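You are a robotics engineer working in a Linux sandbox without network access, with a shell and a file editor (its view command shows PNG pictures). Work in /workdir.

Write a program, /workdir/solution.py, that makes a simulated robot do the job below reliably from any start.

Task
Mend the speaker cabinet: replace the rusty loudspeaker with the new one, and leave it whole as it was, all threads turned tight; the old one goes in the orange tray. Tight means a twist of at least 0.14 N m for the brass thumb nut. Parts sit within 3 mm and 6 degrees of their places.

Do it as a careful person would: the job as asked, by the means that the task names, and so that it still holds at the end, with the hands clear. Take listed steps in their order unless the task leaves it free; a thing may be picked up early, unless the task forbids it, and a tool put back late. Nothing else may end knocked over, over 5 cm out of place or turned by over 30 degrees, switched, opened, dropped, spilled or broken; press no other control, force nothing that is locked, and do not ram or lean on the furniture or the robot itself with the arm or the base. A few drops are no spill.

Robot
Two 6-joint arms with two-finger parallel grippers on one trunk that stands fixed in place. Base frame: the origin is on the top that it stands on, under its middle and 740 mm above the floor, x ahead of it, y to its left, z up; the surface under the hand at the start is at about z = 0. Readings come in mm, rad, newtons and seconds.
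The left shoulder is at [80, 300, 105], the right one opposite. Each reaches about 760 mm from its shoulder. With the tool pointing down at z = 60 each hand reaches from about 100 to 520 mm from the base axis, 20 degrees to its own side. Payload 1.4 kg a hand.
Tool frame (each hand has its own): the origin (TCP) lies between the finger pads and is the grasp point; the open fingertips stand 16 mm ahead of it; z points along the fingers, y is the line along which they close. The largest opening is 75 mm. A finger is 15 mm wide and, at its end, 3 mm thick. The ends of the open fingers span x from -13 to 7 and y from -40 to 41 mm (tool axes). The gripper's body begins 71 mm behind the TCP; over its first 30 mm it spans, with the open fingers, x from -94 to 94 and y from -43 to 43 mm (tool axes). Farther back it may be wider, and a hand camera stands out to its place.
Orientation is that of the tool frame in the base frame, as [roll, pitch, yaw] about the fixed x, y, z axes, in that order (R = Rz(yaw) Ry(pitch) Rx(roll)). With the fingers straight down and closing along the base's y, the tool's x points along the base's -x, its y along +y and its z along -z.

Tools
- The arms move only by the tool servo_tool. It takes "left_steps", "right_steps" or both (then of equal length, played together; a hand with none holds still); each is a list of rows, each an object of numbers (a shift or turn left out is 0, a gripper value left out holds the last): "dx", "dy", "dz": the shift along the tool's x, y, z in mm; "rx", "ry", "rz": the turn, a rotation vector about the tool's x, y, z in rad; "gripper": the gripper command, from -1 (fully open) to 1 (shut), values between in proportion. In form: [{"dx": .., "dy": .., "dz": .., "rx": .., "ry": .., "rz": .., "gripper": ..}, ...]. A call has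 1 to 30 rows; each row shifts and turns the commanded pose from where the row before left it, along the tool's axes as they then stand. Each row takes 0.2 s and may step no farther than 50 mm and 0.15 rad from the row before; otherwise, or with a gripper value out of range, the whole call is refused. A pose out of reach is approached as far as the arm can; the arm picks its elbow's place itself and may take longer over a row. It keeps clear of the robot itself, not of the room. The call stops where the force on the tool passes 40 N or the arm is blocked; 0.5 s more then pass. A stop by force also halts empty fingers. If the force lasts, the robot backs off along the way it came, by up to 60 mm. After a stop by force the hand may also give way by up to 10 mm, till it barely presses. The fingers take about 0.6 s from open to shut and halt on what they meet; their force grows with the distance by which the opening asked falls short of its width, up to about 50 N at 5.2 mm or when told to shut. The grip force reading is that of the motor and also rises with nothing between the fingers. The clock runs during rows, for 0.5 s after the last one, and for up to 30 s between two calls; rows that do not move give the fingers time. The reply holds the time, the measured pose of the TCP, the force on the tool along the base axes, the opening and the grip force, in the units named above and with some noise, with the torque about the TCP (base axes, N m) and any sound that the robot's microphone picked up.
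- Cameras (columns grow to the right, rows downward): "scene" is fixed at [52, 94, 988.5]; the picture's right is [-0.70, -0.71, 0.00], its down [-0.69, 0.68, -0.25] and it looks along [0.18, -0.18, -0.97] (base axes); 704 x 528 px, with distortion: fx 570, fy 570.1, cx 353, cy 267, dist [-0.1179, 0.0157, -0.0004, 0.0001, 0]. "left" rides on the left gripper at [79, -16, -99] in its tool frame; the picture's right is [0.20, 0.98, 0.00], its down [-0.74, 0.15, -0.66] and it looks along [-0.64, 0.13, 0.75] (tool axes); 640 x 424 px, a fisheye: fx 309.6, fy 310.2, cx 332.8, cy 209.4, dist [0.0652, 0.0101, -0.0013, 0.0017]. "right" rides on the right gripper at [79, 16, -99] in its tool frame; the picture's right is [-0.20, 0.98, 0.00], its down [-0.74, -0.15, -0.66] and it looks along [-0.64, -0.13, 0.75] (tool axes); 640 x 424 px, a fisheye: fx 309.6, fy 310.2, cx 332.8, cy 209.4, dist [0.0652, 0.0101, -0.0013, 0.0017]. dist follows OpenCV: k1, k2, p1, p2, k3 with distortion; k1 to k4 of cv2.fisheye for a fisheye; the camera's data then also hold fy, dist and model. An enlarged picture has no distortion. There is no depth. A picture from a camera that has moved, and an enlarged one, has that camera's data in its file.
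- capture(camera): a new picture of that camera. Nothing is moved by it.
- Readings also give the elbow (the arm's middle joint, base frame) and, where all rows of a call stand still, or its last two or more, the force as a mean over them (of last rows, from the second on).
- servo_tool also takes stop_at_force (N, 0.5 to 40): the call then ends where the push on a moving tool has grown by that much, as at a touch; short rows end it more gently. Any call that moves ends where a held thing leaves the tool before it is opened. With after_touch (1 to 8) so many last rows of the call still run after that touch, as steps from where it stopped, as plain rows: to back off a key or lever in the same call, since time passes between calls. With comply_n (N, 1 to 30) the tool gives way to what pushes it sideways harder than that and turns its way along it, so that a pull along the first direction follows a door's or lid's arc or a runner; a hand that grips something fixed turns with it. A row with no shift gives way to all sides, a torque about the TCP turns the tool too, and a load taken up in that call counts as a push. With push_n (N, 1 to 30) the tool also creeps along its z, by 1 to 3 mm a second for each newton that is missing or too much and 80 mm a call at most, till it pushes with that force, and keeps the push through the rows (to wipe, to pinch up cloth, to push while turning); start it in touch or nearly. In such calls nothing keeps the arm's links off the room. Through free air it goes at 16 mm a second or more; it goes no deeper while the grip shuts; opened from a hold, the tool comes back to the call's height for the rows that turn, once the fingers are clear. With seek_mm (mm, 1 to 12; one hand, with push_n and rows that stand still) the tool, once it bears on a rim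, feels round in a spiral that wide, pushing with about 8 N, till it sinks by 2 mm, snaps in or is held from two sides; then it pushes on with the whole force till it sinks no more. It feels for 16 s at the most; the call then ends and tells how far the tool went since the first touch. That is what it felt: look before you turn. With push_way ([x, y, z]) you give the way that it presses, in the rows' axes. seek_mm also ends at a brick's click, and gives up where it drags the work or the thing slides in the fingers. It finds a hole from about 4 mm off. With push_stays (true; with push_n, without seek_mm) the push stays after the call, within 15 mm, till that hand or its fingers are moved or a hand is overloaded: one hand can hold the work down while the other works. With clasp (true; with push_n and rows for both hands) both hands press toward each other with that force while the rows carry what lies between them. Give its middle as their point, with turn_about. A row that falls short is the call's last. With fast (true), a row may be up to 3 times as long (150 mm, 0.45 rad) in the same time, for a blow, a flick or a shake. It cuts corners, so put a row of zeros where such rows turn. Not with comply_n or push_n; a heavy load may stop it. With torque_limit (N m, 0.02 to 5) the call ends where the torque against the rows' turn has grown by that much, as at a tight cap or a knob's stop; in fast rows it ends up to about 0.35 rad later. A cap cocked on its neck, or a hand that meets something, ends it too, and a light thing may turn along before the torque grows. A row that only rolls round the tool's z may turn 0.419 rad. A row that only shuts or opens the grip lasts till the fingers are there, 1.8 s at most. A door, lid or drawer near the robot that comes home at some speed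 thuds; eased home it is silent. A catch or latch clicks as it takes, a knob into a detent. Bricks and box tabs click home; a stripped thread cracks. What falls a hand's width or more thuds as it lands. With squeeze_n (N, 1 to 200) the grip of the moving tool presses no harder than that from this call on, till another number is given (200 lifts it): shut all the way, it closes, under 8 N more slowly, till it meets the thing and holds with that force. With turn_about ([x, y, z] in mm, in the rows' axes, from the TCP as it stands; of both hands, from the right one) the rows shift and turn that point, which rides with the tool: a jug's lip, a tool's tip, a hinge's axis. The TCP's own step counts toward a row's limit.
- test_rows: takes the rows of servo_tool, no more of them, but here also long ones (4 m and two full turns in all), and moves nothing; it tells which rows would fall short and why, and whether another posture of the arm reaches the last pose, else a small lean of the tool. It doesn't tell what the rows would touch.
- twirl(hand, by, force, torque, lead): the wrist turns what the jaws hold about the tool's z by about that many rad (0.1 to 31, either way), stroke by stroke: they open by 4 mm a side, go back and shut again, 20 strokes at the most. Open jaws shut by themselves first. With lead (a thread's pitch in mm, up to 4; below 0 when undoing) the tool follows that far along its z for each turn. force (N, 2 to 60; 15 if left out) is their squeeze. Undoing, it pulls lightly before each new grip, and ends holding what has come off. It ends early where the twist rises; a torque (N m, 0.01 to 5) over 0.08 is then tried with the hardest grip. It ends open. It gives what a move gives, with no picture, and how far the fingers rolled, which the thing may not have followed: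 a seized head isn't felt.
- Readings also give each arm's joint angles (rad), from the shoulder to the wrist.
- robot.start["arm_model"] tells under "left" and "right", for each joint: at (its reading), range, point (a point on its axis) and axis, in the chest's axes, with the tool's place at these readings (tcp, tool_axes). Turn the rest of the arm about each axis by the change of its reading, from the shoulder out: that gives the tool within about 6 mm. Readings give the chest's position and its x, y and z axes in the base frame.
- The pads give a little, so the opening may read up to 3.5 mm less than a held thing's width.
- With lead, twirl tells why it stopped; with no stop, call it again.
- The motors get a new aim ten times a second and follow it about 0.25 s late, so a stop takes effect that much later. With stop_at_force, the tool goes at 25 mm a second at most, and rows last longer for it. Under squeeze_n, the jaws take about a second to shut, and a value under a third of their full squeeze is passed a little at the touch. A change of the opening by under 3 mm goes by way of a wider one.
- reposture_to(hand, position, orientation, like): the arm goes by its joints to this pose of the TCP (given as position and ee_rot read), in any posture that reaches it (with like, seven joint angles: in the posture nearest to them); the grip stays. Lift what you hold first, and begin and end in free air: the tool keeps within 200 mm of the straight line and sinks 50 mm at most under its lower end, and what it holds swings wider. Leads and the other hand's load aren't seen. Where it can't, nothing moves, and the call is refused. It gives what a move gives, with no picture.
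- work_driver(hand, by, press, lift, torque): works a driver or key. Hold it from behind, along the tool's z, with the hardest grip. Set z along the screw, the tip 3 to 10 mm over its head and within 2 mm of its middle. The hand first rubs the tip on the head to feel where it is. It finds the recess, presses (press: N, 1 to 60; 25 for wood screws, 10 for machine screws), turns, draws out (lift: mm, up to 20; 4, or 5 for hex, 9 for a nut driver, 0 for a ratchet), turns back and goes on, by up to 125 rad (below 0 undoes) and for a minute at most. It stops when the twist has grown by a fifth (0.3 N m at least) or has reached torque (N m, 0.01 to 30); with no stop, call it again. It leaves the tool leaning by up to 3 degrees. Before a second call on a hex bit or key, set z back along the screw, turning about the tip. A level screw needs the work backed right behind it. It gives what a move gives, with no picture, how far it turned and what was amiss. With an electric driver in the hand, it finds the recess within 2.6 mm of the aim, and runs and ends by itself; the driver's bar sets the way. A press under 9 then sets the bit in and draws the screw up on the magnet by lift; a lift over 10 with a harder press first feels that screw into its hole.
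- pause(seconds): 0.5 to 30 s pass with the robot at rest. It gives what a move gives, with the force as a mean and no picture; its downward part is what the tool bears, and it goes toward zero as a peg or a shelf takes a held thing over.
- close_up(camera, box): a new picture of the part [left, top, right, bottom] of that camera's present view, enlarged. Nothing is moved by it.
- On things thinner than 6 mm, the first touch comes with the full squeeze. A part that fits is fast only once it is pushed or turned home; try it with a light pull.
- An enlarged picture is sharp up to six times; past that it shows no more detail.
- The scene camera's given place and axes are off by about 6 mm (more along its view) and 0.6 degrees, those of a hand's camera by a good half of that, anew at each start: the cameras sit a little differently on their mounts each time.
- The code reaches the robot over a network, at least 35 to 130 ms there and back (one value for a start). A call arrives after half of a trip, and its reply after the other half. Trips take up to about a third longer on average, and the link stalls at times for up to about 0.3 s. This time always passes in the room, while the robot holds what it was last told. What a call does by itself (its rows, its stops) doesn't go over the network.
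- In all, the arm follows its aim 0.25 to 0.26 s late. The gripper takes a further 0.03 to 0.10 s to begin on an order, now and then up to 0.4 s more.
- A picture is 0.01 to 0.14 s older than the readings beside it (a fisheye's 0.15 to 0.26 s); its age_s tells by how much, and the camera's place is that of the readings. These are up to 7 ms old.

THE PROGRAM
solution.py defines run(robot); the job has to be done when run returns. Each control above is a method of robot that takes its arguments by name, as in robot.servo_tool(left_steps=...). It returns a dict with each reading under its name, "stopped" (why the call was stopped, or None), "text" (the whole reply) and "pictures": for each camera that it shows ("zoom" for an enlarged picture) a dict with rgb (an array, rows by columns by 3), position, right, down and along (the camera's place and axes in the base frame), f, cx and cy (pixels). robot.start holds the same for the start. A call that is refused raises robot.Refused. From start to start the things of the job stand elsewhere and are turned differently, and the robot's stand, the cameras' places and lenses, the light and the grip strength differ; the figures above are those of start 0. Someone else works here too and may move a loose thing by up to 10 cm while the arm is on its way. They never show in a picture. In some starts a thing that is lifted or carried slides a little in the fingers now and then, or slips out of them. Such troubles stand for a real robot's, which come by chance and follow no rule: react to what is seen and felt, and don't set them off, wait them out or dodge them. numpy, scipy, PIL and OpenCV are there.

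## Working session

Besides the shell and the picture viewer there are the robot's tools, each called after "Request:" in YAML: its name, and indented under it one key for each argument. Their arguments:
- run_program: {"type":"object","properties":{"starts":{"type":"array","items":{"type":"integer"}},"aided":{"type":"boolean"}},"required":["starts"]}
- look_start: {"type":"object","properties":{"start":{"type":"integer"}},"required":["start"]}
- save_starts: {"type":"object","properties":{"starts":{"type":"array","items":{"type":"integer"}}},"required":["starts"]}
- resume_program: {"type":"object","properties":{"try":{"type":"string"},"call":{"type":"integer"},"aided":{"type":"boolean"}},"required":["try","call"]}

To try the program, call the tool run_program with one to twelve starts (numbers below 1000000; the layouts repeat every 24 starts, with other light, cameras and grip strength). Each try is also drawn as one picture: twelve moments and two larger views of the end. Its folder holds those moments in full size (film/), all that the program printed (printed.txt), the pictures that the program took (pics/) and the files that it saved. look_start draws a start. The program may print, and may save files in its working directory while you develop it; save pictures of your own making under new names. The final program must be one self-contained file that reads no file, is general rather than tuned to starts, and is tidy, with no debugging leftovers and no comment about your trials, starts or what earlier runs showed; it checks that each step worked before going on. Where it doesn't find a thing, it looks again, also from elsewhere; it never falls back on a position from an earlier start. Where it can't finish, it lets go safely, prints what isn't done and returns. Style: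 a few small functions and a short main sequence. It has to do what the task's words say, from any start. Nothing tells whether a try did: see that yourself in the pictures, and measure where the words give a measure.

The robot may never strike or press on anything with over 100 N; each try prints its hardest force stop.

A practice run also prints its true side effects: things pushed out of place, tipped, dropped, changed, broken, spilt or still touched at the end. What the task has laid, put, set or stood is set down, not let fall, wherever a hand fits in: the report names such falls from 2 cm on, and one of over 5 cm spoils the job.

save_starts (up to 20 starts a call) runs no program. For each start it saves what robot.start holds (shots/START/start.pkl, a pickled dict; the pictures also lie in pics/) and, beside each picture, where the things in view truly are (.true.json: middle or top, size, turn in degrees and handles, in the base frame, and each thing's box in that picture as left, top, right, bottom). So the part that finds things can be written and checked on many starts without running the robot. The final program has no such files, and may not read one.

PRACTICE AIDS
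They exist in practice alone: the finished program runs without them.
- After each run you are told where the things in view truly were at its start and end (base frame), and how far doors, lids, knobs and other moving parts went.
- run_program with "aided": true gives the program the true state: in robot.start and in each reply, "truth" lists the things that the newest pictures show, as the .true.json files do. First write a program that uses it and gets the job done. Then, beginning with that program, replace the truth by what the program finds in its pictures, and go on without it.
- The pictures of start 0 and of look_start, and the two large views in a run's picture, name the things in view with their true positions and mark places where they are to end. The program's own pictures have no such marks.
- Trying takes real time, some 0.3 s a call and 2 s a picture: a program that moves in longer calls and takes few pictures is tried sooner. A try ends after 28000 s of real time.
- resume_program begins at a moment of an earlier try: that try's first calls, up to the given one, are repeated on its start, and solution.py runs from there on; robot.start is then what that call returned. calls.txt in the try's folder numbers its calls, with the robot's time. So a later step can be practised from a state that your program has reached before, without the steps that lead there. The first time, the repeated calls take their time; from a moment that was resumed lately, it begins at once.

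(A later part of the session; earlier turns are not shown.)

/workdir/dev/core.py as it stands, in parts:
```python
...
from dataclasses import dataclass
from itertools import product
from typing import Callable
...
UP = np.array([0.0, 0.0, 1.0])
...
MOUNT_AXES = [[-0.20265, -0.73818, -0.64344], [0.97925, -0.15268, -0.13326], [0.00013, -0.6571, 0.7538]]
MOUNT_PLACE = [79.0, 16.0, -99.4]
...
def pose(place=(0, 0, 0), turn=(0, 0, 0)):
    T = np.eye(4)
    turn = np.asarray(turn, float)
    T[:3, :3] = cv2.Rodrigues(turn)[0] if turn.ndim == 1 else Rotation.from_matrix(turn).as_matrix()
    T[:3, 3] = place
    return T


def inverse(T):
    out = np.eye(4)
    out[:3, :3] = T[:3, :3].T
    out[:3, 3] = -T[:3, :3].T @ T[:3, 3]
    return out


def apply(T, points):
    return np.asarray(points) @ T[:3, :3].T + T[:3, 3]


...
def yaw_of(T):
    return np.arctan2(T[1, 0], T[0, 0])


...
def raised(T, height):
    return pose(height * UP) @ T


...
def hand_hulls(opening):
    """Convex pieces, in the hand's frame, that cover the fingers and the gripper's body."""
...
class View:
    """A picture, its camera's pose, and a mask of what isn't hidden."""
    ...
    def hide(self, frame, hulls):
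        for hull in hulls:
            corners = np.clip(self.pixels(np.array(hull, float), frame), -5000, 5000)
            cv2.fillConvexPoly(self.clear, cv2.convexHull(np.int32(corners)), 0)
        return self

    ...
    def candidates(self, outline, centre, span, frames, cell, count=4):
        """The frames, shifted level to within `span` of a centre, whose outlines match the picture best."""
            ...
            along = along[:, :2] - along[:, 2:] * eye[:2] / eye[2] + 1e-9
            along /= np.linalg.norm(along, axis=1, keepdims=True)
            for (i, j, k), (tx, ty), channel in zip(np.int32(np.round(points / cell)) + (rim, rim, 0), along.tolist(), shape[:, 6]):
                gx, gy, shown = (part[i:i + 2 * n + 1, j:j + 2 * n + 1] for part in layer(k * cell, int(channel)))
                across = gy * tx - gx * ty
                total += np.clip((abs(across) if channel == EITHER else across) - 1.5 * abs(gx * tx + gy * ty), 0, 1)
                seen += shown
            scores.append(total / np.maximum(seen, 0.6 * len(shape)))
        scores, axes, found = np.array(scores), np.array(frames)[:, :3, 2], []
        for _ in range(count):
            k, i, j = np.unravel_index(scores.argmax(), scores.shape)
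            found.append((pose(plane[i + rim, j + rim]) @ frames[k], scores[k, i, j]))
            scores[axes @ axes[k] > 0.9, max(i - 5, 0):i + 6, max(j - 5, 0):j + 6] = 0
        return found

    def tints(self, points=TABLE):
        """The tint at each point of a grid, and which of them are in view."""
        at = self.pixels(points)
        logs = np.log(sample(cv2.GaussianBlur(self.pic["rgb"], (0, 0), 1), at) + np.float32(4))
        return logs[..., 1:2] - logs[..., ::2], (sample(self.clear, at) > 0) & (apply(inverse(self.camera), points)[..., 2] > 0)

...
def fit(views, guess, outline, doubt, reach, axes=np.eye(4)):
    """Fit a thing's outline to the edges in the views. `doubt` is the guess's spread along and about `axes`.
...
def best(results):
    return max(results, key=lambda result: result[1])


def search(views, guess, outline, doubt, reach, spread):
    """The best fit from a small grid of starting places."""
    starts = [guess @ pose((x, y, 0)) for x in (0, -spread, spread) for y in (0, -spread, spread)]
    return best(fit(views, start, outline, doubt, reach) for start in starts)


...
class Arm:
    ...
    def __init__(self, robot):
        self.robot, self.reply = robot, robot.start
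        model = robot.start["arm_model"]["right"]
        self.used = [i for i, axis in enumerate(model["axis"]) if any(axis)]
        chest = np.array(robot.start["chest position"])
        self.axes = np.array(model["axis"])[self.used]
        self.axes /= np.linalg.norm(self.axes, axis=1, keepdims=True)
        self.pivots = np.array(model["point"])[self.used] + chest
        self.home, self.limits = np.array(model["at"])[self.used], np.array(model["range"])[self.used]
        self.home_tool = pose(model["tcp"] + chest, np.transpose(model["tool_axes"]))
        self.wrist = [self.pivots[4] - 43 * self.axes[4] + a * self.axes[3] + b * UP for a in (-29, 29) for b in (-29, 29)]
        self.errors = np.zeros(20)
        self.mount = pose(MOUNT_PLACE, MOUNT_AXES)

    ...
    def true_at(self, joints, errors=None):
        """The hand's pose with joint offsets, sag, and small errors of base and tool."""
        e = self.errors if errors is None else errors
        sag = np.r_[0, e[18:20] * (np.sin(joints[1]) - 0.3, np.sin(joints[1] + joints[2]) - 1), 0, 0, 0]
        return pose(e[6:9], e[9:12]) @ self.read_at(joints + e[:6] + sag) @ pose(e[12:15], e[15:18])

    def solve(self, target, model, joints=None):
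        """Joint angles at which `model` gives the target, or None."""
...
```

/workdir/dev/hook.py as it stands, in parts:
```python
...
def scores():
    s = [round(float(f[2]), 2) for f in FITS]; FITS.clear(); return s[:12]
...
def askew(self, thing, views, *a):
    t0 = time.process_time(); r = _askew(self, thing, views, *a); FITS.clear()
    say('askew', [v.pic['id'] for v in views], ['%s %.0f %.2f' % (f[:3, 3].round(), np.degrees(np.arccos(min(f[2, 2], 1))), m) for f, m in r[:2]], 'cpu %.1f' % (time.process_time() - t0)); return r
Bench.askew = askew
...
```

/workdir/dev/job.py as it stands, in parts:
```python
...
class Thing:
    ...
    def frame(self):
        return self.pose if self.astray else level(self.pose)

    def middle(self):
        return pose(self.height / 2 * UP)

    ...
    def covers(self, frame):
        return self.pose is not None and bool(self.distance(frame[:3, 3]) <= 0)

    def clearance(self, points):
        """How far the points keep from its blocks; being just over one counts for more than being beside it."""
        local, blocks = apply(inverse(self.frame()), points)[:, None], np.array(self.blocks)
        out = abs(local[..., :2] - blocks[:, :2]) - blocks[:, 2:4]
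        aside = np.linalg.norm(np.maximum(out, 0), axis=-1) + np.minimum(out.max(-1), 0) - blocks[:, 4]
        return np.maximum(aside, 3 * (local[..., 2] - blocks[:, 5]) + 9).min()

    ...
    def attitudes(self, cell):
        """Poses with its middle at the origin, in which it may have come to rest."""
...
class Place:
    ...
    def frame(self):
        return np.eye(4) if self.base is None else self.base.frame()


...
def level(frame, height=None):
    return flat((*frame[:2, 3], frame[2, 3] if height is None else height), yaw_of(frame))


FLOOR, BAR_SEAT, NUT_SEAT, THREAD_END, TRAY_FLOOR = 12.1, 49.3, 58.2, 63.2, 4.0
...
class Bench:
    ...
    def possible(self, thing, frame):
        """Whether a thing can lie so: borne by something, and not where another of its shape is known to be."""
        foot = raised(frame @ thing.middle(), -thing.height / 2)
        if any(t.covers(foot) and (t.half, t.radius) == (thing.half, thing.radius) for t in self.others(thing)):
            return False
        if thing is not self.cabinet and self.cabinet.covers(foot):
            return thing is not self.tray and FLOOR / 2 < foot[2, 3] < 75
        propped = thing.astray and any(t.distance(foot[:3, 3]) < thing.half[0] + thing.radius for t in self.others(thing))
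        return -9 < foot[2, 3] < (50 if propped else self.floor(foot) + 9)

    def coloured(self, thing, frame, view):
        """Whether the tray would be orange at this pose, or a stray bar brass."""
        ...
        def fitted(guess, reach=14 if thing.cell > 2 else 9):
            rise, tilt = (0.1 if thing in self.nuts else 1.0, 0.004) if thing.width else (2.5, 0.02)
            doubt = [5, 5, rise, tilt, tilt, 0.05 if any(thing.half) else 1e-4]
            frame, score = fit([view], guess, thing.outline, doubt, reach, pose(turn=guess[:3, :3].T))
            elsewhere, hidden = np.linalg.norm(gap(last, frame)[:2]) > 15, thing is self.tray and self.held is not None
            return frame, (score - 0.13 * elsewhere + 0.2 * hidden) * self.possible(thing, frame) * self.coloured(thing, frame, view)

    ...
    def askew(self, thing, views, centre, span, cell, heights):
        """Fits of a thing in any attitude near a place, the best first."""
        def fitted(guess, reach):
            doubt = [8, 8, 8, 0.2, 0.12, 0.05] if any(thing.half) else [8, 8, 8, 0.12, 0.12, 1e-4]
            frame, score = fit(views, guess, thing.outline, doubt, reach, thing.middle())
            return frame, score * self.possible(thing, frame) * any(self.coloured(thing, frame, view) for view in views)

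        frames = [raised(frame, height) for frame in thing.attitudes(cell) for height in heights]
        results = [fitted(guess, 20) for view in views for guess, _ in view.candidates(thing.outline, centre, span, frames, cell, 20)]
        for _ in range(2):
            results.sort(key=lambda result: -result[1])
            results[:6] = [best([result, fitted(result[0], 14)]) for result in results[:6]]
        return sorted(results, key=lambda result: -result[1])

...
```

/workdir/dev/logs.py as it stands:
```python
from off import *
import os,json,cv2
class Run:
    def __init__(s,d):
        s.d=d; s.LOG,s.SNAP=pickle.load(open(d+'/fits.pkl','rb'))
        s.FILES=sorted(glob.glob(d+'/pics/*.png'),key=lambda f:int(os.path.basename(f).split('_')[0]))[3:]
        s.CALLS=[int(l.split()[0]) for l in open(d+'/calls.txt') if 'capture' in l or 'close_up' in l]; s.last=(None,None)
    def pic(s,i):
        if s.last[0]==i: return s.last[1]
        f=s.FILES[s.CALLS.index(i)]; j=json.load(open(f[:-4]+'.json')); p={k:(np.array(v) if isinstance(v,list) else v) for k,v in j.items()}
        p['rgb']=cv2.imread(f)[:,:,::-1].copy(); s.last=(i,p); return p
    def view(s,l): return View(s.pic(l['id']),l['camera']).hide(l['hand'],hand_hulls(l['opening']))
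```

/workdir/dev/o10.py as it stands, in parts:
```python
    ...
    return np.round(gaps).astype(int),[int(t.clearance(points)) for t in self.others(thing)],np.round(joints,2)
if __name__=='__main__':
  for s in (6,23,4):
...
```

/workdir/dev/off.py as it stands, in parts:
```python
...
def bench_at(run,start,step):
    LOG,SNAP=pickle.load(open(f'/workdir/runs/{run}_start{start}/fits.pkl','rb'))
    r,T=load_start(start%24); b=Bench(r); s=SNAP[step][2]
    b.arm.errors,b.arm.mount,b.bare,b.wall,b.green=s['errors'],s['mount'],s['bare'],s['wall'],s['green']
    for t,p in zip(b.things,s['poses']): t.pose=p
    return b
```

```bash
cd /workdir; grep -n "===== park bar" runs/030_start100/trace.txt; awk '/===== park bar/{p=1} p' runs/030_start100/trace.txt | cut -c1-260 | head -70; grep "!\|\* \| end \|Error" runs/030_*/trace.txt | sed 's/runs.030_start//; s/.trace.txt//' | cut -c1-200
```

```text
174: 495.5  368  ===== park bar
 495.5  368  ===== park bar
 495.5  368  < parking bar = Place[ 400.  -276.     0.    -0.5] 
 495.5  368  > find bar
 503.8  371   < travel [ 409.4 -122.5  115.  -153.1] = None [ 1.57 -0.69 -0.71] 
 503.8  372   < spot cabinet  0 =  [0.83, 0.83] [ 410.4 -122.8    0.1  -90.5] 
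 503.8  372   < spot bar  150 =  [0.89, 0.89] [ 410.2 -122.8   49.6  -90.3] 
 503.8  372  < choose_grasp bar Place[ 400.  -276.     0.    -0.5] = [ 0.  -0.  17.5 -0. ] skew 0.00 hand z [ 0.  0. -1.] y [-1.    0.01  0.  ] room 14
 503.8  372  > pick bar [ 0.  -0.  17.5 -0. ]
 509.3  374   < travel [ 410.2 -122.8   67.1  -90.3] = None [-0.61  0.68  0.96] 
 509.3  375   < spot bar  =  [0.94, 0.76] [ 409.8 -120.8   49.7  -90.1] 
 510.8  377    < spot bar  =  [0.82, 0.81] [ 409.5 -121.1   49.9  -89.9] 
 510.8  377   < line_up bar [ 0.  -0.  33.5 -0. ] 2 = None [ 0.04 -0.33  1.41  0.    0.18 -0.  ]
 512.1  379    < spot bar  =  [0.78, 0.78] [ 410.1 -120.7   49.8  -90.1] 
 512.1  379   < line_up bar [ 0.  -0.  17.5 -0. ] 1 = None [ 0.81  0.1  -0.72  0.    0.18 -0.14]
 515.6  382   < spot cabinet  0 =  [0.81, 0.81] [ 410.7 -122.3    0.6  -90.6] 
 517.9  383  ! pick the clamp bar slipped out of the fingers
 517.9  383  < parking bar = Place[ 400.  -276.     0.    -0.7] 
 517.9  383  > find bar
 517.9  384   * ['stopped in row 1 (right hand): the held thing left the tool; the commanded pose is now the measured one'] [2.5, 2.1, 1.4]
 520.3  385   > hunt bar
 523.2  386    < travel [ 349.9 -181.3  111.5 -152.9] = None [ 0.51 -0.73  0.93] 
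 523.2  387    < spot cabinet  0 =  [0.77, 0.77] [ 410.7 -123.    -0.5  -90.4] 
 525.0  388    < travel [ 379.9 -136.3  111.5 -152.9] = None [-0.47  1.2  -0.83] 
 525.0  389    < spot cabinet  0 =  [0.88, 0.88] [ 409.8 -122.    -0.7  -90.4] 
 525.0  389    askew [387, 389] ['[ 418. -123.   46.] 7 0.54', '[ 421. -123.   45.] 13 0.51'] cpu 13.8
 541.2  390    < travel [ 284.8 -118.6  136.5 -138.4] = None [ 0.01 -0.3  -0.35] 
 543.1  392    < travel [ 314.8  -73.6  136.5 -138.4] = None [-0.54 -1.01 -0.05] 
 543.1  393    askew [391, 393] ['[ 404. -119.   61.] 16 0.58', '[447. -79.  23.] 23 0.53'] cpu 13.7
 559.8  394    < travel [ 278.4 -248.1  136.5 -158.7] = None [-0.09 -0.8   0.27] 
 561.6  396    < travel [ 308.4 -203.1  136.5 -158.7] = None [0.39 0.97 0.79] 
 561.6  397    askew [395, 397] ['[ 415. -124.   47.] 27 0.75', '[ 448. -116.   18.] 9 0.55'] cpu 13.1
 561.6  397   < hunt bar = True [ 415.1 -124.1   46.5  -67.6] tilt 27 astray True 
 561.6  397  ! choose_grasp there is no room to take the clamp bar
 579.3  399  < travel [ 250. -250.  150.  180.] = None [ 0.55 -0.82 -1.5 ] 
 579.3  399  end fmax 17.405171645232343 real 797 cpu 60
100: 517.9  383  ! pick the clamp bar slipped out of the fingers
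100: 517.9  384   * ['stopped in row 1 (right hand): the held thing left the tool; the commanded pose is now the measured one'] [2.5, 2.1, 1.4]
100: 561.6  397  ! choose_grasp there is no room to take the clamp bar
100: 579.3  399  end fmax 17.405171645232343 real 797 cpu 60
101:1046.1  830  end fmax 22.332487546173624 real 1571 cpu 32
102:1020.3  786  end fmax 20.123866427702207 real 1556 cpu 31
103:1048.1  848  end fmax 23.733099249781937 real 1597 cpu 30
104:1048.6  844  end fmax 22.141815643709077 real 1632 cpu 32
105: 549.2  423    * ['stopped in row 10 (right hand): the held thing left the tool; the commanded pose is now the measured one'] [-2.1, 1.6, -1.5]
105: 552.1  423   ! travel the new loudspeaker slipped out of the fingers
105: 552.1  423  ! put the new loudspeaker slipped out of the fingers
105:1043.9  815  end fmax 18.630351580150062 real 1629 cpu 36
106:1013.0  822  end fmax 16.47149052150412 real 1596 cpu 29
107:1018.8  821  end fmax 20.801201888352512 real 1639 cpu 31
108:1003.2  850  end fmax 21.660332407421638 real 1676 cpu 31
109:1046.7  909  end fmax 16.256075787224912 real 1600 cpu 32
110: 983.2  841  end fmax 23.351445351412405 real 1666 cpu 31
111:1002.0  856  end fmax 17.956335929136547 real 1568 cpu 32
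```

```bash
cd /workdir/dev; cat > o15.py <<'E'
from logs import *
R=Run('/workdir/runs/030_start100')
ims=[R.pic(i)['rgb'][:,:,::-1] for i in (387,389,391,393,395,397)]
cv2.imwrite('/workdir/v/b.png',np.vstack([np.hstack(ims[i:i+2]) for i in (0,2,4)]))
E
python3 o15.py; cat off.py | head -40
```

```text
import pickle,glob,numpy as np
from r1 import load_start
exec(open('/workdir/dev/core.py').read()+open('/workdir/dev/job.py').read())
np.set_printoptions(precision=1,suppress=True,linewidth=200)
def bench_at(run,start,step):
    LOG,SNAP=pickle.load(open(f'/workdir/runs/{run}_start{start}/fits.pkl','rb'))
    r,T=load_start(start%24); b=Bench(r); s=SNAP[step][2]
    b.arm.errors,b.arm.mount,b.bare,b.wall,b.green=s['errors'],s['mount'],s['bare'],s['wall'],s['green']
    for t,p in zip(b.things,s['poses']): t.pose=p
    return b
```

View /workdir/v/b.png

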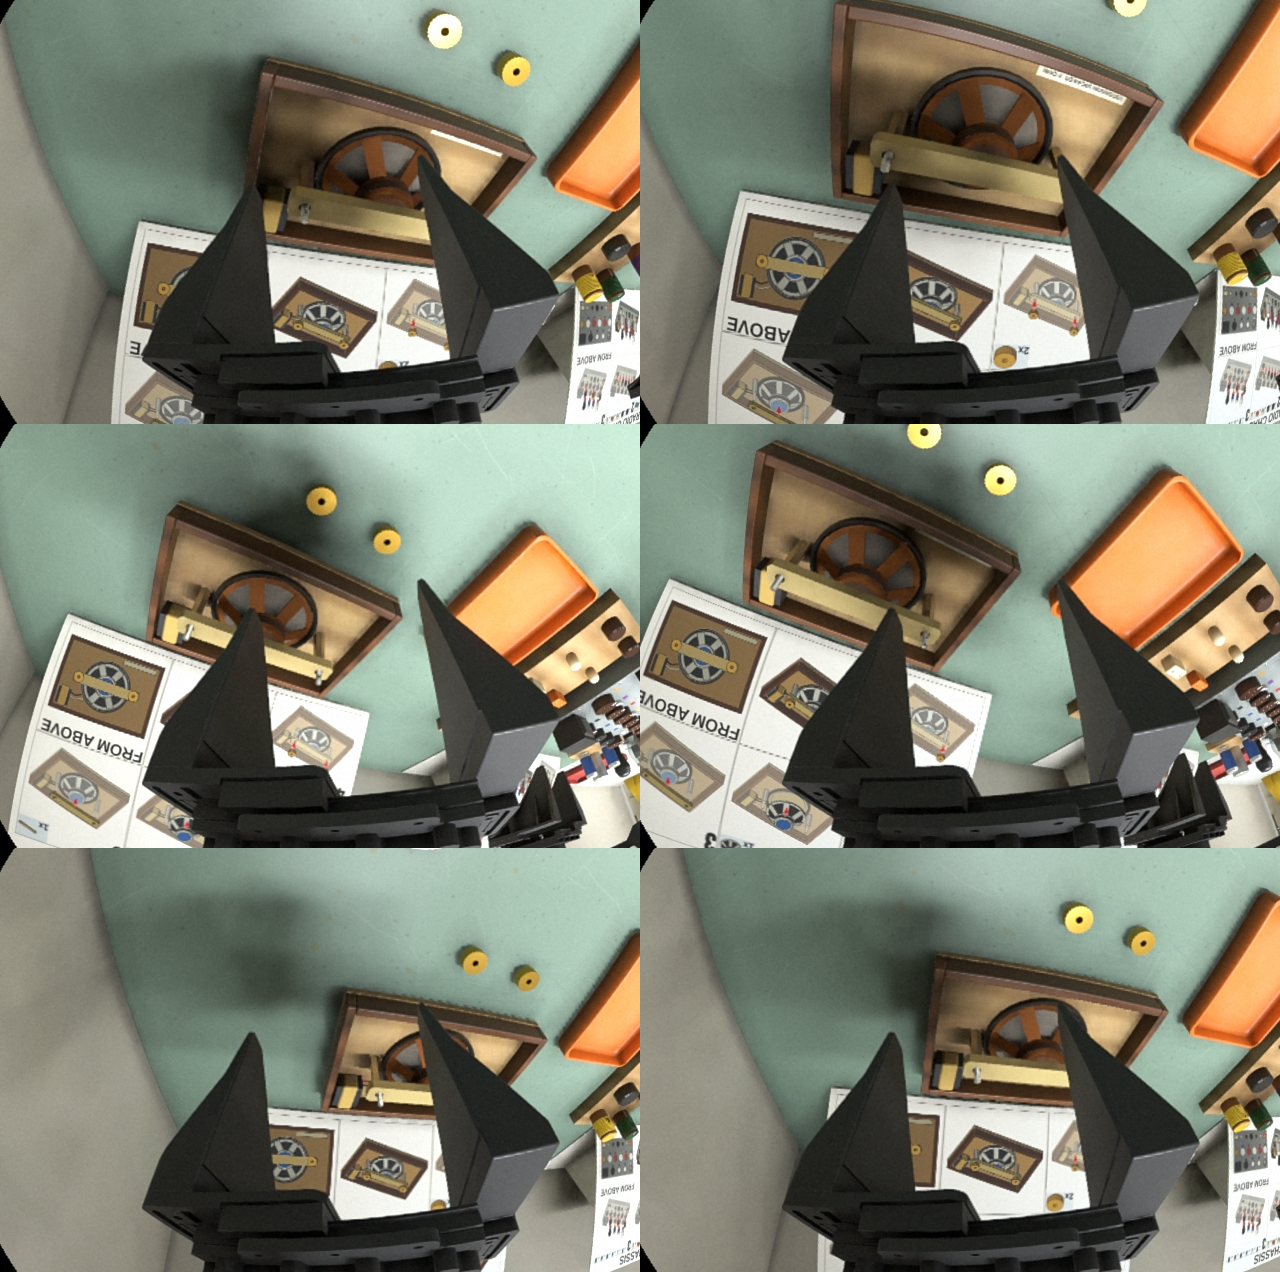

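```bash
cd /workdir/dev; cat > o15.py <<'E'
from logs import *
import time
R=Run('/workdir/runs/030_start100'); b=bench_at('030',100,3)
def V(i):
    l=[l for l in R.LOG if l['id']==i]
    return R.view(l[0]) if l else None
print([ (i,V(i) is not None) for i in (387,389,391,393,395,397)])
b.bar.astray=True; true=raised(b.cabinet.pose,BAR_SEAT); t=b.bar
views=[V(387),V(389)]
for reach in (20,14,9,6):
    f,s=fit(views,true,t.outline,[8,8,8,.2,.12,.05],reach,t.middle()); print(reach,f[:3,3],np.degrees(np.arccos(f[2,2])),s,b.possible(t,f),[b.coloured(t,f,v) for v in views])
frames=[raised(f,h) for f in t.attitudes(2) for h in 4.5+np.array([0,15,32,52])]
for v in views:
    for g,m in v.candidates(t.outline,np.array([410.,-122,0]),120,frames,2,20):
        print(g[:3,3],round(np.degrees(yaw_of(g))),round(np.degrees(np.arccos(g[2,2]))),round(m,2),end=' | ')
        for reach in (20,9):
            f,s=fit(views,g,t.outline,[8,8,8,.2,.12,.05],reach,t.middle()); print(f[:3,3],round(np.degrees(np.arccos(f[2,2]))),round(s,2),end=' ')
        print()
E
python3 o15.py
```

```text
[(387, True), (389, True), (391, False), (393, False), (395, False), (397, False)]
20 [ 415.3 -122.9   47.2] 3.65109429933358 0.5098499877290575 True [np.True_, np.True_]
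14 [ 407.6 -122.4   51.4] 3.563921667454174 0.8131863082970044 True [np.True_, np.True_]
9 [ 407.6 -122.4   51.4] 3.5553393131735747 0.8186401029976692 True [np.True_, np.True_]
6 [ 407.6 -122.4   51.4] 3.5653200196879915 0.8188589528120683 True [np.True_, np.True_]
[ 424.3 -234.5    4.5] -176 90 0.86 | [ 436.2 -229.6    7.8] 106 0.47 [ 435.1 -233.4   -1.4] 102 0.42 
[ 441.5 -142.8   52.2] -66 17 0.8 | [ 445.9 -140.5   47.6] 17 0.49 [ 442.  -141.3   52.7] 19 0.4 
[ 414. -124.   52.] 84 0 0.79 | [ 413.5 -122.2   51.2] 8 0.5 [ 413.5 -122.2   51.2] 8 0.52 
[ 440. -128.   52.] -86 0 0.78 | [ 436.5 -126.9   56.8] 5 0.58 [ 435.9 -127.    55. ] 3 0.5 
[ 427.5 -223.5    4.5] 6 90 0.77 | [ 417.8 -218.9   11.5] 81 0.47 [ 434.3 -224.7   -3.3] 78 0.41 
[ 446.5 -131.9   56.5] -89 90 0.76 | [ 451.2 -133.5   53.9] 103 0.4 [ 441.6 -133.8   61.5] 103 0.51 
[ 448.5 -143.9   56.5] -89 90 0.74 | [ 455.2 -141.3   50.5] 100 0.37 [ 450.1 -140.9   54.1] 100 0.45 
[ 437.5 -144.    56.5] 90 90 0.72 | [ 438.4 -140.5   54.6] 78 0.43 [ 434.3 -142.    58.1] 77 0.43 
[ 412.6 -228.5   36.5] -173 90 0.72 | [ 405.1 -224.6   41.4] 96 0.21 [ 404.1 -226.1   42. ] 95 0.24 
[ 463.5 -120.8   32.2] -66 17 0.71 | [ 459.2 -121.    35.9] 20 0.59 [ 458.5 -120.8   36.5] 19 0.63 
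[ 437.5 -126.    56.5] 90 90 0.71 | [ 436.6 -126.7   56.3] 78 0.49 [ 434.6 -126.9   58. ] 77 0.49 
[ 470.5 -111.7   36.5] -86 90 0.7 | [ 472.7 -108.4   34.7] 73 0.71 [ 469.9 -111.4   37.1] 81 0.5 
[ 451.9 -119.3   15.1] -79 9 0.7 | [ 457.9 -120.6   11.6] 13 0.42 [ 447.6 -119.5   20.7] 13 0.49 
[ 433.9 -100.7    0.1] 77 9 0.7 | [ 429.5 -101.3   -4.5] 23 0.49 [ 432.6 -100.8    1.3] 19 0.34 
[ 411.9 -140.7   52.1] 81 9 0.69 | [ 404.7 -136.6   59. ] 8 0.31 [ 416.4 -139.8   48.3] 7 0.37 
[ 439.5 -154.8   52.2] -69 17 0.69 | [ 439.3 -155.7   53.4] 17 0.49 [ 439.4 -155.7   53.3] 17 0.5 
[463.8 -89.3  32.1] -76 9 0.69 | [465.8 -92.8  30.2] 13 0.61 [469.5 -88.9  26.9] 14 0.55 
[345.8  -8.5  36.5] 178 90 0.69 | [348.7  -4.4  28.8] 69 0.27 [347.5  -5.2  32.2] 84 0.22 
[ 440.5 -120.2   36.5] -92 90 0.69 | [ 448.2 -118.6   25.4] 64 0.48 [ 448.2 -118.6   25.5] 65 0.47 
[ 485.5 -110.8   15.2] -66 17 0.68 | [ 478.4 -111.1   19.6] 20 0.49 [ 476.4 -115.4   20.5] 18 0.5 
[ 364.3 -220.5   56.5] -176 90 1.0 | [ 365.9 -221.5   54.1] 100 0.28 [ 364.7 -224.    47.3] 94 0.25 
[ 391.7 -219.5   36.5] 3 90 1.0 | [ 401.  -219.9   16.5] 86 0.71 [ 400.7 -219.6   27.8] 78 0.46 
[ 369.7 -211.5   56.5] 3 90 1.0 | [ 377.2 -212.6   50.3] 84 0.27 [ 381.2 -212.7   49. ] 83 0.3 
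[ 388.3 -228.5   36.5] -176 90 0.99 | [ 400.7 -228.8   17.2] 94 0.7 [ 401.  -228.4   29.5] 102 0.44 
[ 407.7 -225.5   19.5] 3 90 0.99 | [ 409.8 -220.    16.2] 86 0.78 [ 407.6 -222.4   17.5] 75 0.41 
[ 378.  -229.5    4.5] 0 90 0.99 | [ 381.  -219.7   16.3] 86 0.69 [ 370.8 -224.2   10.5] 70 0.32 
[ 393.7 -231.5    4.5] 3 90 0.98 | [ 396.3 -234.3  -20.2] 76 0.49 [ 401.4 -234.9  -20.4] 73 0.61 
[ 366.  -229.5    4.5] 0 90 0.98 | [ 371.2 -233.5  -19.4] 77 0.42 [ 375.1 -234.2  -19.7] 75 0.54 
[ 355.7 -213.5   56.5] 3 90 0.98 | [ 372.7 -217.4   43.8] 84 0.48 [ 354.8 -214.8   53.8] 89 0.27 
[ 410.3 -234.5   19.5] -176 90 0.97 | [ 410.4 -230.5   16.3] 83 0.37 [ 410.  -235.2   16.4] 90 0.21 
[ 388.3 -242.5    4.5] -176 90 0.97 | [ 393.9 -243.4  -17.8] 106 0.56 [ 398.8 -243.6  -17.3] 107 0.6 
[ 360.3 -236.5   19.5] -176 90 0.97 | [ 358.  -228.4   17. ] 94 0.72 [ 346.7 -230.9   22.5] 105 0.47 
[ 372.3 -236.5   19.5] -176 90 0.96 | [ 374.2 -228.6   17.1] 94 0.62 [ 363.  -231.6   16.8] 107 0.42 
[ 421.7 -231.5    4.5] 3 90 0.96 | [ 429.5 -235.4  -20. ] 71 0.72 [ 426.8 -235.4  -20. ] 71 0.74 
[ 350.3 -222.5   56.5] -176 90 0.95 | [ 353.  -225.1   46.1] 96 0.4 [ 353.2 -224.9   46.6] 94 0.37 
[ 422.3 -238.5    4.5] -176 90 0.94 | [ 426.6 -244.   -17.1] 109 0.75 [ 430.6 -238.2    2.7] 102 0.29 
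[ 376.3 -220.5   56.5] -176 90 0.93 | [ 381.8 -221.    52.6] 95 0.29 [ 380.2 -221.1   52.5] 96 0.3 
[426.1  -1.5   4.5] -2 90 0.93 | [427.6   4.   -5.5] 84 0.66 [419.8 -10.8  14.2] 95 0.6 
[ 433.7 -231.5    4.5] 3 90 0.9 | [ 454.9 -228.5    1. ] 69 0.58 [ 445.2 -235.4  -19.6] 72 0.74 
[ 337.7 -213.5   56.5] 3 90 0.9 | [ 347.1 -215.2   48.7] 87 0.33 [ 339.1 -215.1   54.6] 93 0.31 
```

```bash
cd /workdir/dev; cat > o16.py <<'E'
from logs import *
import time,re,sys
def cases(name):
    for d in sorted(glob.glob('/workdir/runs/029_start*'))+['/workdir/runs/030_start100']:
        L=open(d+'/trace.txt').read().split('\n'); R=None
        for k,l in enumerate(L):
            if 'FELL '+name in l or ('030' in d and '! pick the clamp' in l and 'bar' in name):
                if 'start1/' in d+'/': continue
                truth=eval(l[l.index('['):]) if 'FELL' in l else [([410,-122,54],0,0)]
                n=int(l[7:12]); pairs=[]
                for m in L[k:]:
                    g=re.search(r'askew \[(\d+), (\d+)\]',m)
                    if g: pairs.append((int(g[1]),int(g[2])))
                    if '< hunt' in m: break
                R=R or Run(d); snap=[i for i,s in enumerate(R.SNAP) if s[0]<=n][-1]
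                yield d,R,snap,pairs,truth
def setup(d,R,snap):
    b=bench_at(d.split('/')[-1][:3],int(d.split('start')[-1]),snap); b.bar.astray=True
    if '030' in d: b.bar.pose=level(b.bar.pose,FLOOR)
    return b
def V(R,b,i):
    l=[l for l in R.LOG if l['id']==i]
    if l: return R.view(l[0])
    p=R.pic(i); cam=pose(p['position'],np.c_[p['right'],p['down'],p['along']])
    l=R.LOG[-1]; q=R.pic(l['id']); 
    ref=[l for l in R.LOG if 'model' in R.pic(l['id']) ][:1]
    return None
if __name__=='__main__':
  for d,R,snap,pairs,truth in cases('clamp bar'):
    b=setup(d,R,snap); t=b.bar
    for p in pairs[:2]:
        views=[V(R,b,i) for i in p]
        if None in views: print(d[-11:],p,'no views'); continue
        hand=views[1].camera@inverse(b.arm.mount); t0=time.time()
        r=b.askew(t,views,apply(hand,(-35,0,0))*(1,1,0),120,t.cell,t.height/2+np.array([0,15,32,52]))
        print(d[-11:],p,truth[0][0],truth[0][2],['%s %.0f %.2f'%(apply(f,(0,0,4.5)).round(),np.degrees(np.arccos(min(f[2,2],1))),s) for f,s in r[:2]],round(time.time()-t0),flush=True)
E
timeout 550 python3 o16.py
```

```text
029_start10 (841, 843) [271.0, -396.0, 31.0] 17 ['[ 249. -271.   19.] 73 0.89', '[ 273. -399.   30.] 15 0.75'] 12
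029_start10 (845, 847) no views
029_start10 (953, 955) [280.0, -314.0, 30.0] 173 ['[ 295. -204.  -19.] 114 0.00', '[ 285. -217.   10.] 75 0.00'] 11
029_start10 (957, 959) no views
029_start13 (914, 916) no views
029_start13 (974, 976) [369.0, -255.0, 37.0] 180 ['[ 371. -256.   34.] 24 0.64', '[ 384. -258.   27.] 7 0.53'] 10
029_start13 (978, 980) [369.0, -255.0, 37.0] 180 ['[ 243. -258.   13.] 107 0.94', '[ 243. -258.   13.] 73 0.94'] 10
029_start16 (950, 952) no views
029_start16 (1117, 1119) [264.0, -68.0, 36.0] 176 ['[263. -69.  35.] 4 0.77', '[263. -69.  35.] 4 0.74'] 9
029_start19 (1441, 1443) [393.0, -329.0, 18.0] 0 ['[ 394. -329.   19.] 1 0.76', '[ 397. -329.   19.] 28 0.64'] 10
029_start19 (1445, 1447) [393.0, -329.0, 18.0] 0 ['[ 291. -169.   16.] 107 0.00', '[ 297. -188.   24.] 84 0.00'] 10
029_start19 (1504, 1506) [372.0, -290.0, 10.0] 90 ['[ 263. -185.   22.] 67 0.00', '[ 287. -169.   12.] 73 0.00'] 11
029_start19 (1508, 1510) [372.0, -290.0, 10.0] 90 ['[ 290. -161.    2.] 102 0.00', '[ 291. -163.    5.] 72 0.00'] 13
029_start22 (912, 914) [291.0, -421.0, 46.0] 9 ['[ 303. -429.   35.] 15 0.64', '[ 302. -429.   36.] 18 0.63'] 13
029_start22 (916, 918) [291.0, -421.0, 46.0] 9 ['[ 250. -409.   59.] 97 0.00', '[ 294. -461.    5.] 95 0.00'] 12
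029_start22 (985, 987) no views
029_start26 (690, 692) [298.0, -325.0, 36.0] 6 ['[ 298. -326.   36.] 7 0.81', '[ 298. -326.   36.] 7 0.81'] 12
029_start26 (757, 759) no views
029_start26 (761, 763) no views
/029_start4 (922, 924) no views
/029_start4 (983, 985) [444.0, -167.0, 36.0] 131 ['[ 441. -166.   39.] 27 0.73', '[ 442. -166.   38.] 25 0.73'] 13
/029_start4 (987, 989) no views
/029_start7 (853, 855) [302.0, -349.0, 26.0] 10 ['[ 303. -349.   27.] 11 0.78', '[ 321. -390.   37.] 19 0.48'] 13
30_start100 (387, 389) [410, -122, 54] 0 ['[ 411. -124.   58.] 10 0.45', '[ 459. -121.   15.] 12 0.43'] 12
30_start100 (391, 393) no views
```

```bash
cd /workdir/dev; python3 - <<'E'
s=open('o16.py').read()
a=s.index("    l=R.LOG[-1]; q="); b=s.index("if __name__")
s=s[:a]+'''    read=cam@inverse(pose(MOUNT_PLACE,MOUNT_AXES)); q=b.arm.solve(read,b.arm.read_at); hand=b.arm.true_at(q)
    return View(p,hand@b.arm.mount).hide(hand,hand_hulls(75))
'''+s[b:]
s=s.replace("for p in pairs[:2]:","for p in pairs[:2]:\n        if int(sys.argv[1])!=(k:=globals().get('k',0)+1)%2: continue")
open('o16.py','w').write(s)
c=open('core.py').read(); j=open('job.py').read()
def rep(s,a,b,n=1):
    assert s.count(a)==n,(a,s.count(a)); return s.replace(a,b)
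c=rep(c,'''        scores, axes, found = np.array(scores), np.array(frames)[:, :3, 2], []
        for _ in range(count):
            k, i, j = np.unravel_index(scores.argmax(), scores.shape)
            found.append((pose(plane[i + rim, j + rim]) @ frames[k], scores[k, i, j]))
            scores[axes @ axes[k] > 0.9, max(i - 5, 0):i + 6, max(j - 5, 0):j + 6] = 0
        return found
''','''        scores, axes = np.array(scores), np.array(frames)[:, :3, 2]
        for _ in range(count):
            k, i, j = np.unravel_index(scores.argmax(), scores.shape)
            yield pose(plane[i + rim, j + rim]) @ frames[k], scores[k, i, j]
            scores[axes @ axes[k] > 0.9, max(i - 5, 0):i + 6, max(j - 5, 0):j + 6] = 0
''')
c=rep(c,"from itertools import product","from itertools import islice, product")
j=rep(j,'''        if thing is not self.cabinet and self.cabinet.covers(foot):
''','''        if thing is self.bar and self.cabinet.clearance(apply(frame, np.linspace((-45, 0, 4.5), (45, 0, 4.5), 16)), 4) < 0:
            return False
        if thing is not self.cabinet and self.cabinet.covers(foot):
''') if 0 else j
j=rep(j,'''        if thing is not self.cabinet and self.cabinet.covers(foot):
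''','''        if thing is self.bar and self.cabinet.clearance(apply(frame, np.linspace((-45, 0, 4.5), (45, 0, 4.5), 16))) < 0:
            return False
        if thing is not self.cabinet and self.cabinet.covers(foot):
''')
j=rep(j,'''            return frame, score * self.possible(thing, frame) * any(self.coloured(thing, frame, view) for view in views)

        frames = [raised(frame, height) for frame in thing.attitudes(cell) for height in heights]
        results = [fitted(guess, 20) for view in views for guess, _ in view.candidates(thing.outline, centre, span, frames, cell, 20)]
''','''            return frame, score * self.possible(thing, frame) * any(self.coloured(thing, frame, view) for view in views)

        frames, guesses = [raised(frame, height) for frame in thing.attitudes(cell) for height in heights], []
        for view in views:
            found = view.candidates(thing.outline, centre, span, frames, cell, 200)
            guesses += islice((guess for guess, _ in found if self.possible(thing, guess) and self.coloured(thing, guess, view)), 20)
        results = [best(fitted(guess, reach) for reach in (20, 9)) for guess in guesses + [thing.pose]]
''')
open('core.py','w').write(c); open('job.py','w').write(j)
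E
export OMP_NUM_THREADS=1; (timeout 560 python3 o16.py 0 > /tmp/a.txt 2>&1 & timeout 560 python3 o16.py 1 > /tmp/b.txt 2>&1; wait); sort /tmp/a.txt /tmp/b.txt
```

```text
/029_start4 (922, 924) [361.0, -47.0, 33.0] 14 ['[363. -45.  37.] 31 0.68', '[373. -45.  36.] 30 0.61'] 16
/029_start4 (983, 985) [444.0, -167.0, 36.0] 131 ['[ 444. -166.   36.] 57 0.80', '[ 444. -166.   36.] 125 0.79'] 17
/029_start4 (987, 989) [444.0, -167.0, 36.0] 131 ['[ 446. -167.   34.] 11 0.66', '[ 433. -162.   49.] 8 0.57'] 16
/029_start7 (853, 855) [302.0, -349.0, 26.0] 10 ['[ 303. -349.   27.] 11 0.78', '[ 303. -349.   27.] 11 0.78'] 16
029_start10 (841, 843) [271.0, -396.0, 31.0] 17 ['[ 273. -399.   30.] 15 0.74', '[ 248. -302.   21.] 107 0.66'] 16
029_start10 (845, 847) [271.0, -396.0, 31.0] 17 ['[ 272. -398.   29.] 16 0.84', '[ 271. -397.   30.] 16 0.84'] 16
029_start10 (953, 955) [280.0, -314.0, 30.0] 173 ['[ 281. -315.   31.] 8 0.76', '[ 281. -315.   30.] 8 0.76'] 15
029_start10 (957, 959) [280.0, -314.0, 30.0] 173 ['[ 280. -314.   30.] 8 0.77', '[ 280. -314.   30.] 8 0.77'] 16
029_start13 (914, 916) [180.0, -325.0, 5.0] 0 ['[ 368. -288.   31.] 21 0.79', '[ 180. -326.    6.] 0 0.77'] 16
029_start13 (974, 976) [369.0, -255.0, 37.0] 180 ['[ 375. -252.   32.] 75 0.61', '[ 363. -259.   52.] 86 0.54'] 15
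029_start13 (978, 980) [369.0, -255.0, 37.0] 180 ['[ 368. -255.   38.] 0 0.77', '[ 367. -257.   41.] 6 0.66'] 15
029_start16 (1117, 1119) [264.0, -68.0, 36.0] 176 ['[261. -68.  43.] 24 0.62', '[261. -76.  34.] 52 0.57'] 16
029_start16 (950, 952) [201.0, -181.0, 36.0] 87 ['[ 201. -183.   36.] 89 0.94', '[ 201. -183.   36.] 91 0.94'] 15
029_start19 (1441, 1443) [393.0, -329.0, 18.0] 0 ['[ 394. -329.   19.] 1 0.76', '[ 394. -329.   19.] 1 0.76'] 15
029_start19 (1445, 1447) [393.0, -329.0, 18.0] 0 ['[ 397. -329.   15.] 2 0.76', '[ 387. -319.   27.] 29 0.76'] 15
029_start19 (1504, 1506) [372.0, -290.0, 10.0] 90 ['[ 276. -257.   46.] 32 0.55', '[ 272. -352.   61.] 26 0.40'] 15
029_start19 (1508, 1510) [372.0, -290.0, 10.0] 90 ['[ 363. -289.   11.] 17 0.00'] 15
029_start22 (912, 914) [291.0, -421.0, 46.0] 9 ['[ 293. -424.   46.] 9 0.89', '[ 293. -424.   46.] 9 0.89'] 17
029_start22 (916, 918) [291.0, -421.0, 46.0] 9 ['[ 189. -358.   16.] 73 0.93', '[ 291. -423.   47.] 9 0.87'] 14
029_start22 (985, 987) [140.0, -441.0, 5.0] 0 ['[ 188. -352.   24.] 73 0.96', '[ 186. -361.   23.] 73 0.91'] 16
029_start26 (690, 692) [298.0, -325.0, 36.0] 6 ['[ 298. -326.   36.] 7 0.81', '[ 299. -326.   38.] 10 0.74'] 16
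029_start26 (757, 759) [101.0, -336.0, 5.0] 180 ['[  89. -337.   -1.] 4 0.00', '[ 147. -350.    3.] 8 0.00'] 15
029_start26 (761, 763) [101.0, -336.0, 5.0] 180 ['[ 261. -363.   48.] 30 0.48', '[ 158. -292.   41.] 110 0.00'] 15
30_start100 (387, 389) [410, -122, 54] 0 ['[ 329. -129.   35.] 110 0.79', '[ 401. -127.   66.] 69 0.66'] 16
30_start100 (391, 393) [410, -122, 54] 0 ['[ 410. -122.   54.] 1 0.79', '[ 426. -118.   44.] 10 0.61'] 16
```

```bash
cd /workdir/dev; python3 - <<'E'
j=open('job.py').read()
def rep(s,a,b,n=1):
    assert s.count(a)==n,(a,s.count(a)); return s.replace(a,b)
j=rep(j,"(45, 0, 4.5), 16))) < 0:","(45, 0, 4.5), 16))) < 3:")
j=rep(j,"for guess in guesses + [thing.pose]]","for guess in guesses]")
j=rep(j,'''        frames, guesses = [raised(frame, height) for frame in thing.attitudes(cell) for height in heights], []
''','''        frames = [raised(frame, height) for frame in thing.attitudes(cell) for height in heights]
        guesses = [level(thing.pose, height) for height in (0, FLOOR, BAR_SEAT, THREAD_END)]
''')
j=rep(j,'''            return frame, score * self.possible(thing, frame) * any(''','''            score -= 0.12 * abs(frame[2, 1]) * (thing is self.bar)
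            return frame, score * self.possible(thing, frame) * any(''')
open('job.py','w').write(j)
s=open('o16.py').read()
s=s.replace("""'%s %.0f %.2f'%(apply(f,(0,0,4.5)).round(),np.degrees(np.arccos(min(f[2,2],1))),s) for""","""'%s %.0f %.2f %s'%(apply(f,(0,0,4.5)).round(),np.degrees(np.arccos(min(f[2,2],1))),s,col(b,f,views)) for""")
s=s.replace("if __name__","""def col(b,f,views):
    o=[]
    for v in views:
        tint,shown=v.tints(apply(f,b.bar.outline(100*UP)[None,:,:3]*(0.85,0.75,0.5))); r,bl=(tint[shown]-b.green).T
        o.append('%.2f/%.2f'%(np.percentile(r+0.35*bl,30),np.median(bl)) if len(r) else '-')
    return ' '.join(o)
if __name__""")
open('o16.py','w').write(s)
E
export OMP_NUM_THREADS=1; (timeout 560 python3 o16.py 0 > /tmp/a.txt 2>&1 & timeout 560 python3 o16.py 1 > /tmp/b.txt 2>&1; wait); sort /tmp/a.txt /tmp/b.txt | sed 's/\.0//g; s/.*start//'
```

```text
4 (922, 924) [361, -47, 33] 14 ['[363. -45.  37.] 31 0.62 -0.17/0.27 -0.19/0.29', '[353. -46.  34.] 9 0.58 -0.17/0.27 -0.18/0.29'] 15
4 (983, 985) [444, -167, 36] 131 ['[ 441. -166.   39.] 27 0.68 -0.19/0.24 -0.19/0.24', '[ 442. -166.   38.] 26 0.67 -0.19/0.24 -0.19/0.24'] 14
4 (987, 989) [444, -167, 36] 131 ['[ 433. -162.   49.] 8 0.56 -0.30/0.26 -0.19/0.25', '[ 451. -155.   32.] 16 0.55 -0.17/0.27 -0.19/0.25'] 14
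7 (853, 855) [302, -349, 26] 10 ['[ 303. -349.   27.] 11 0.77 -0.20/0.29 -0.19/0.29', '[ 303. -350.   27.] 10 0.77 -0.20/0.29 -0.19/0.29'] 15
10 (841, 843) [271, -396, 31] 17 ['[ 272. -399.   30.] 15 0.72 -0.19/0.29 -0.19/0.29', '[ 327. -376.   61.] 16 0.51 -0.31/0.25 -0.25/0.28'] 16
10 (845, 847) [271, -396, 31] 17 ['[ 271. -397.   30.] 16 0.82 -0.19/0.28 -0.19/0.28', '[ 271. -397.   30.] 16 0.82 -0.19/0.28 -0.19/0.28'] 16
10 (953, 955) [280, -314, 30] 173 ['[ 281. -315.   30.] 8 0.75 -0.19/0.29 -0.19/0.28', '[ 281. -315.   30.] 8 0.75 -0.19/0.29 -0.19/0.28'] 14
10 (957, 959) [280, -314, 30] 173 ['[ 280. -314.   30.] 8 0.77 -0.18/0.28 -0.19/0.28', '[ 280. -314.   30.] 8 0.77 -0.18/0.28 -0.19/0.28'] 16
13 (914, 916) [180, -325, 5] 0 ['[ 180. -326.    6.] 0 0.77 -0.19/0.20 -0.19/0.17', '[ 180. -326.    6.] 0 0.75 -0.19/0.20 -0.19/0.17'] 14
13 (974, 976) [369, -255, 37] 180 ['[ 376. -263.   42.] 30 0.65 -0.18/0.25 -0.20/0.28', '[ 368. -257.   43.] 29 0.62 -0.18/0.26 -0.19/0.28'] 14
13 (978, 980) [369, -255, 37] 180 ['[ 368. -255.   38.] 0 0.77 -0.18/0.25 -0.18/0.23', '[ 367. -257.   41.] 6 0.66 -0.18/0.25 -0.18/0.23'] 14
16 (1117, 1119) [264, -68, 36] 176 ['[261. -68.  43.] 24 0.57 -0.20/0.22 -0.19/0.29', '[260. -68.  41.] 16 0.51 -0.20/0.22 -0.19/0.32'] 15
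16 (950, 952) [201, -181, 36] 87 ['[ 201. -183.   36.] 91 0.82 -0.17/0.24 -0.18/0.29', '[ 201. -183.   36.] 89 0.82 -0.17/0.24 -0.18/0.29'] 13
19 (1441, 1443) [393, -329, 18] 0 ['[ 394. -329.   19.] 1 0.76 -0.19/0.29 -0.19/0.29', '[ 394. -329.   19.] 1 0.76 -0.19/0.30 -0.19/0.29'] 15
19 (1445, 1447) [393, -329, 18] 0 ['[ 397. -329.   15.] 2 0.76 -0.19/0.22 -0.19/0.24', '[ 395. -329.   17.] 0 0.74 -0.18/0.23 -0.19/0.24'] 14
19 (1504, 1506) [372, -290, 10] 90 ['[ 276. -257.   46.] 32 0.50 -0.35/0.75 -0.29/0.84', '[ 412. -267.   -1.] 16 0.37 -06/-01 -0.14/0.31'] 13
19 (1508, 1510) [372, -290, 10] 90 ['[ 363. -289.   11.] 17 00 -0.40/0.36 -0.40/0.23', '[ 359. -283.   21.] 3 00 -0.42/0.25 -0.40/0.22'] 13
22 (912, 914) [291, -421, 46] 9 ['[ 293. -424.   46.] 9 0.89 -0.20/0.29 -0.20/0.29', '[ 293. -424.   46.] 9 0.89 -0.20/0.29 -0.20/0.29'] 14
22 (916, 918) [291, -421, 46] 9 ['[ 291. -423.   47.] 9 0.86 -0.20/0.31 -0.19/0.29', '[ 291. -423.   47.] 9 0.86 -0.20/0.31 -0.19/0.29'] 15
22 (985, 987) [140, -441, 5] 0 ['[ 143. -448.    3.] 1 0.77 -0.20/0.27 -0.19/0.25', '[ 144. -447.    4.] 14 0.73 -0.19/0.27 -0.19/0.25'] 16
26 (690, 692) [298, -325, 36] 6 ['[ 298. -326.   36.] 7 0.81 -0.18/0.22 -0.20/0.26', '[ 299. -326.   38.] 10 0.73 -0.18/0.22 -0.20/0.26'] 14
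26 (757, 759) [101, -336, 5] 180 ['[ 147. -350.    3.] 8 00 -0.30/07 -0.29/07', '[ 146. -349.   12.] 6 00 -0.29/08 -0.29/08'] 14
26 (761, 763) [101, -336, 5] 180 ['[ 261. -363.   48.] 30 0.42 -0.25/0.22 -0.26/0.19', '[ 147. -349.    5.] 6 00 -0.29/09 -0.29/-0.10'] 13
100 (387, 389) [410, -122, 54] 0 ['[ 408. -123.   56.] 4 0.81 -0.18/0.30 -0.19/0.31', '[ 329. -129.   35.] 110 0.68 -0.22/0.12 -0.20/0.14'] 15
100 (391, 393) [410, -122, 54] 0 ['[ 410. -122.   54.] 1 0.81 -0.18/0.25 -0.18/0.26', '[ 410. -122.   54.] 1 0.79 -0.17/0.25 -0.18/0.26'] 16
```

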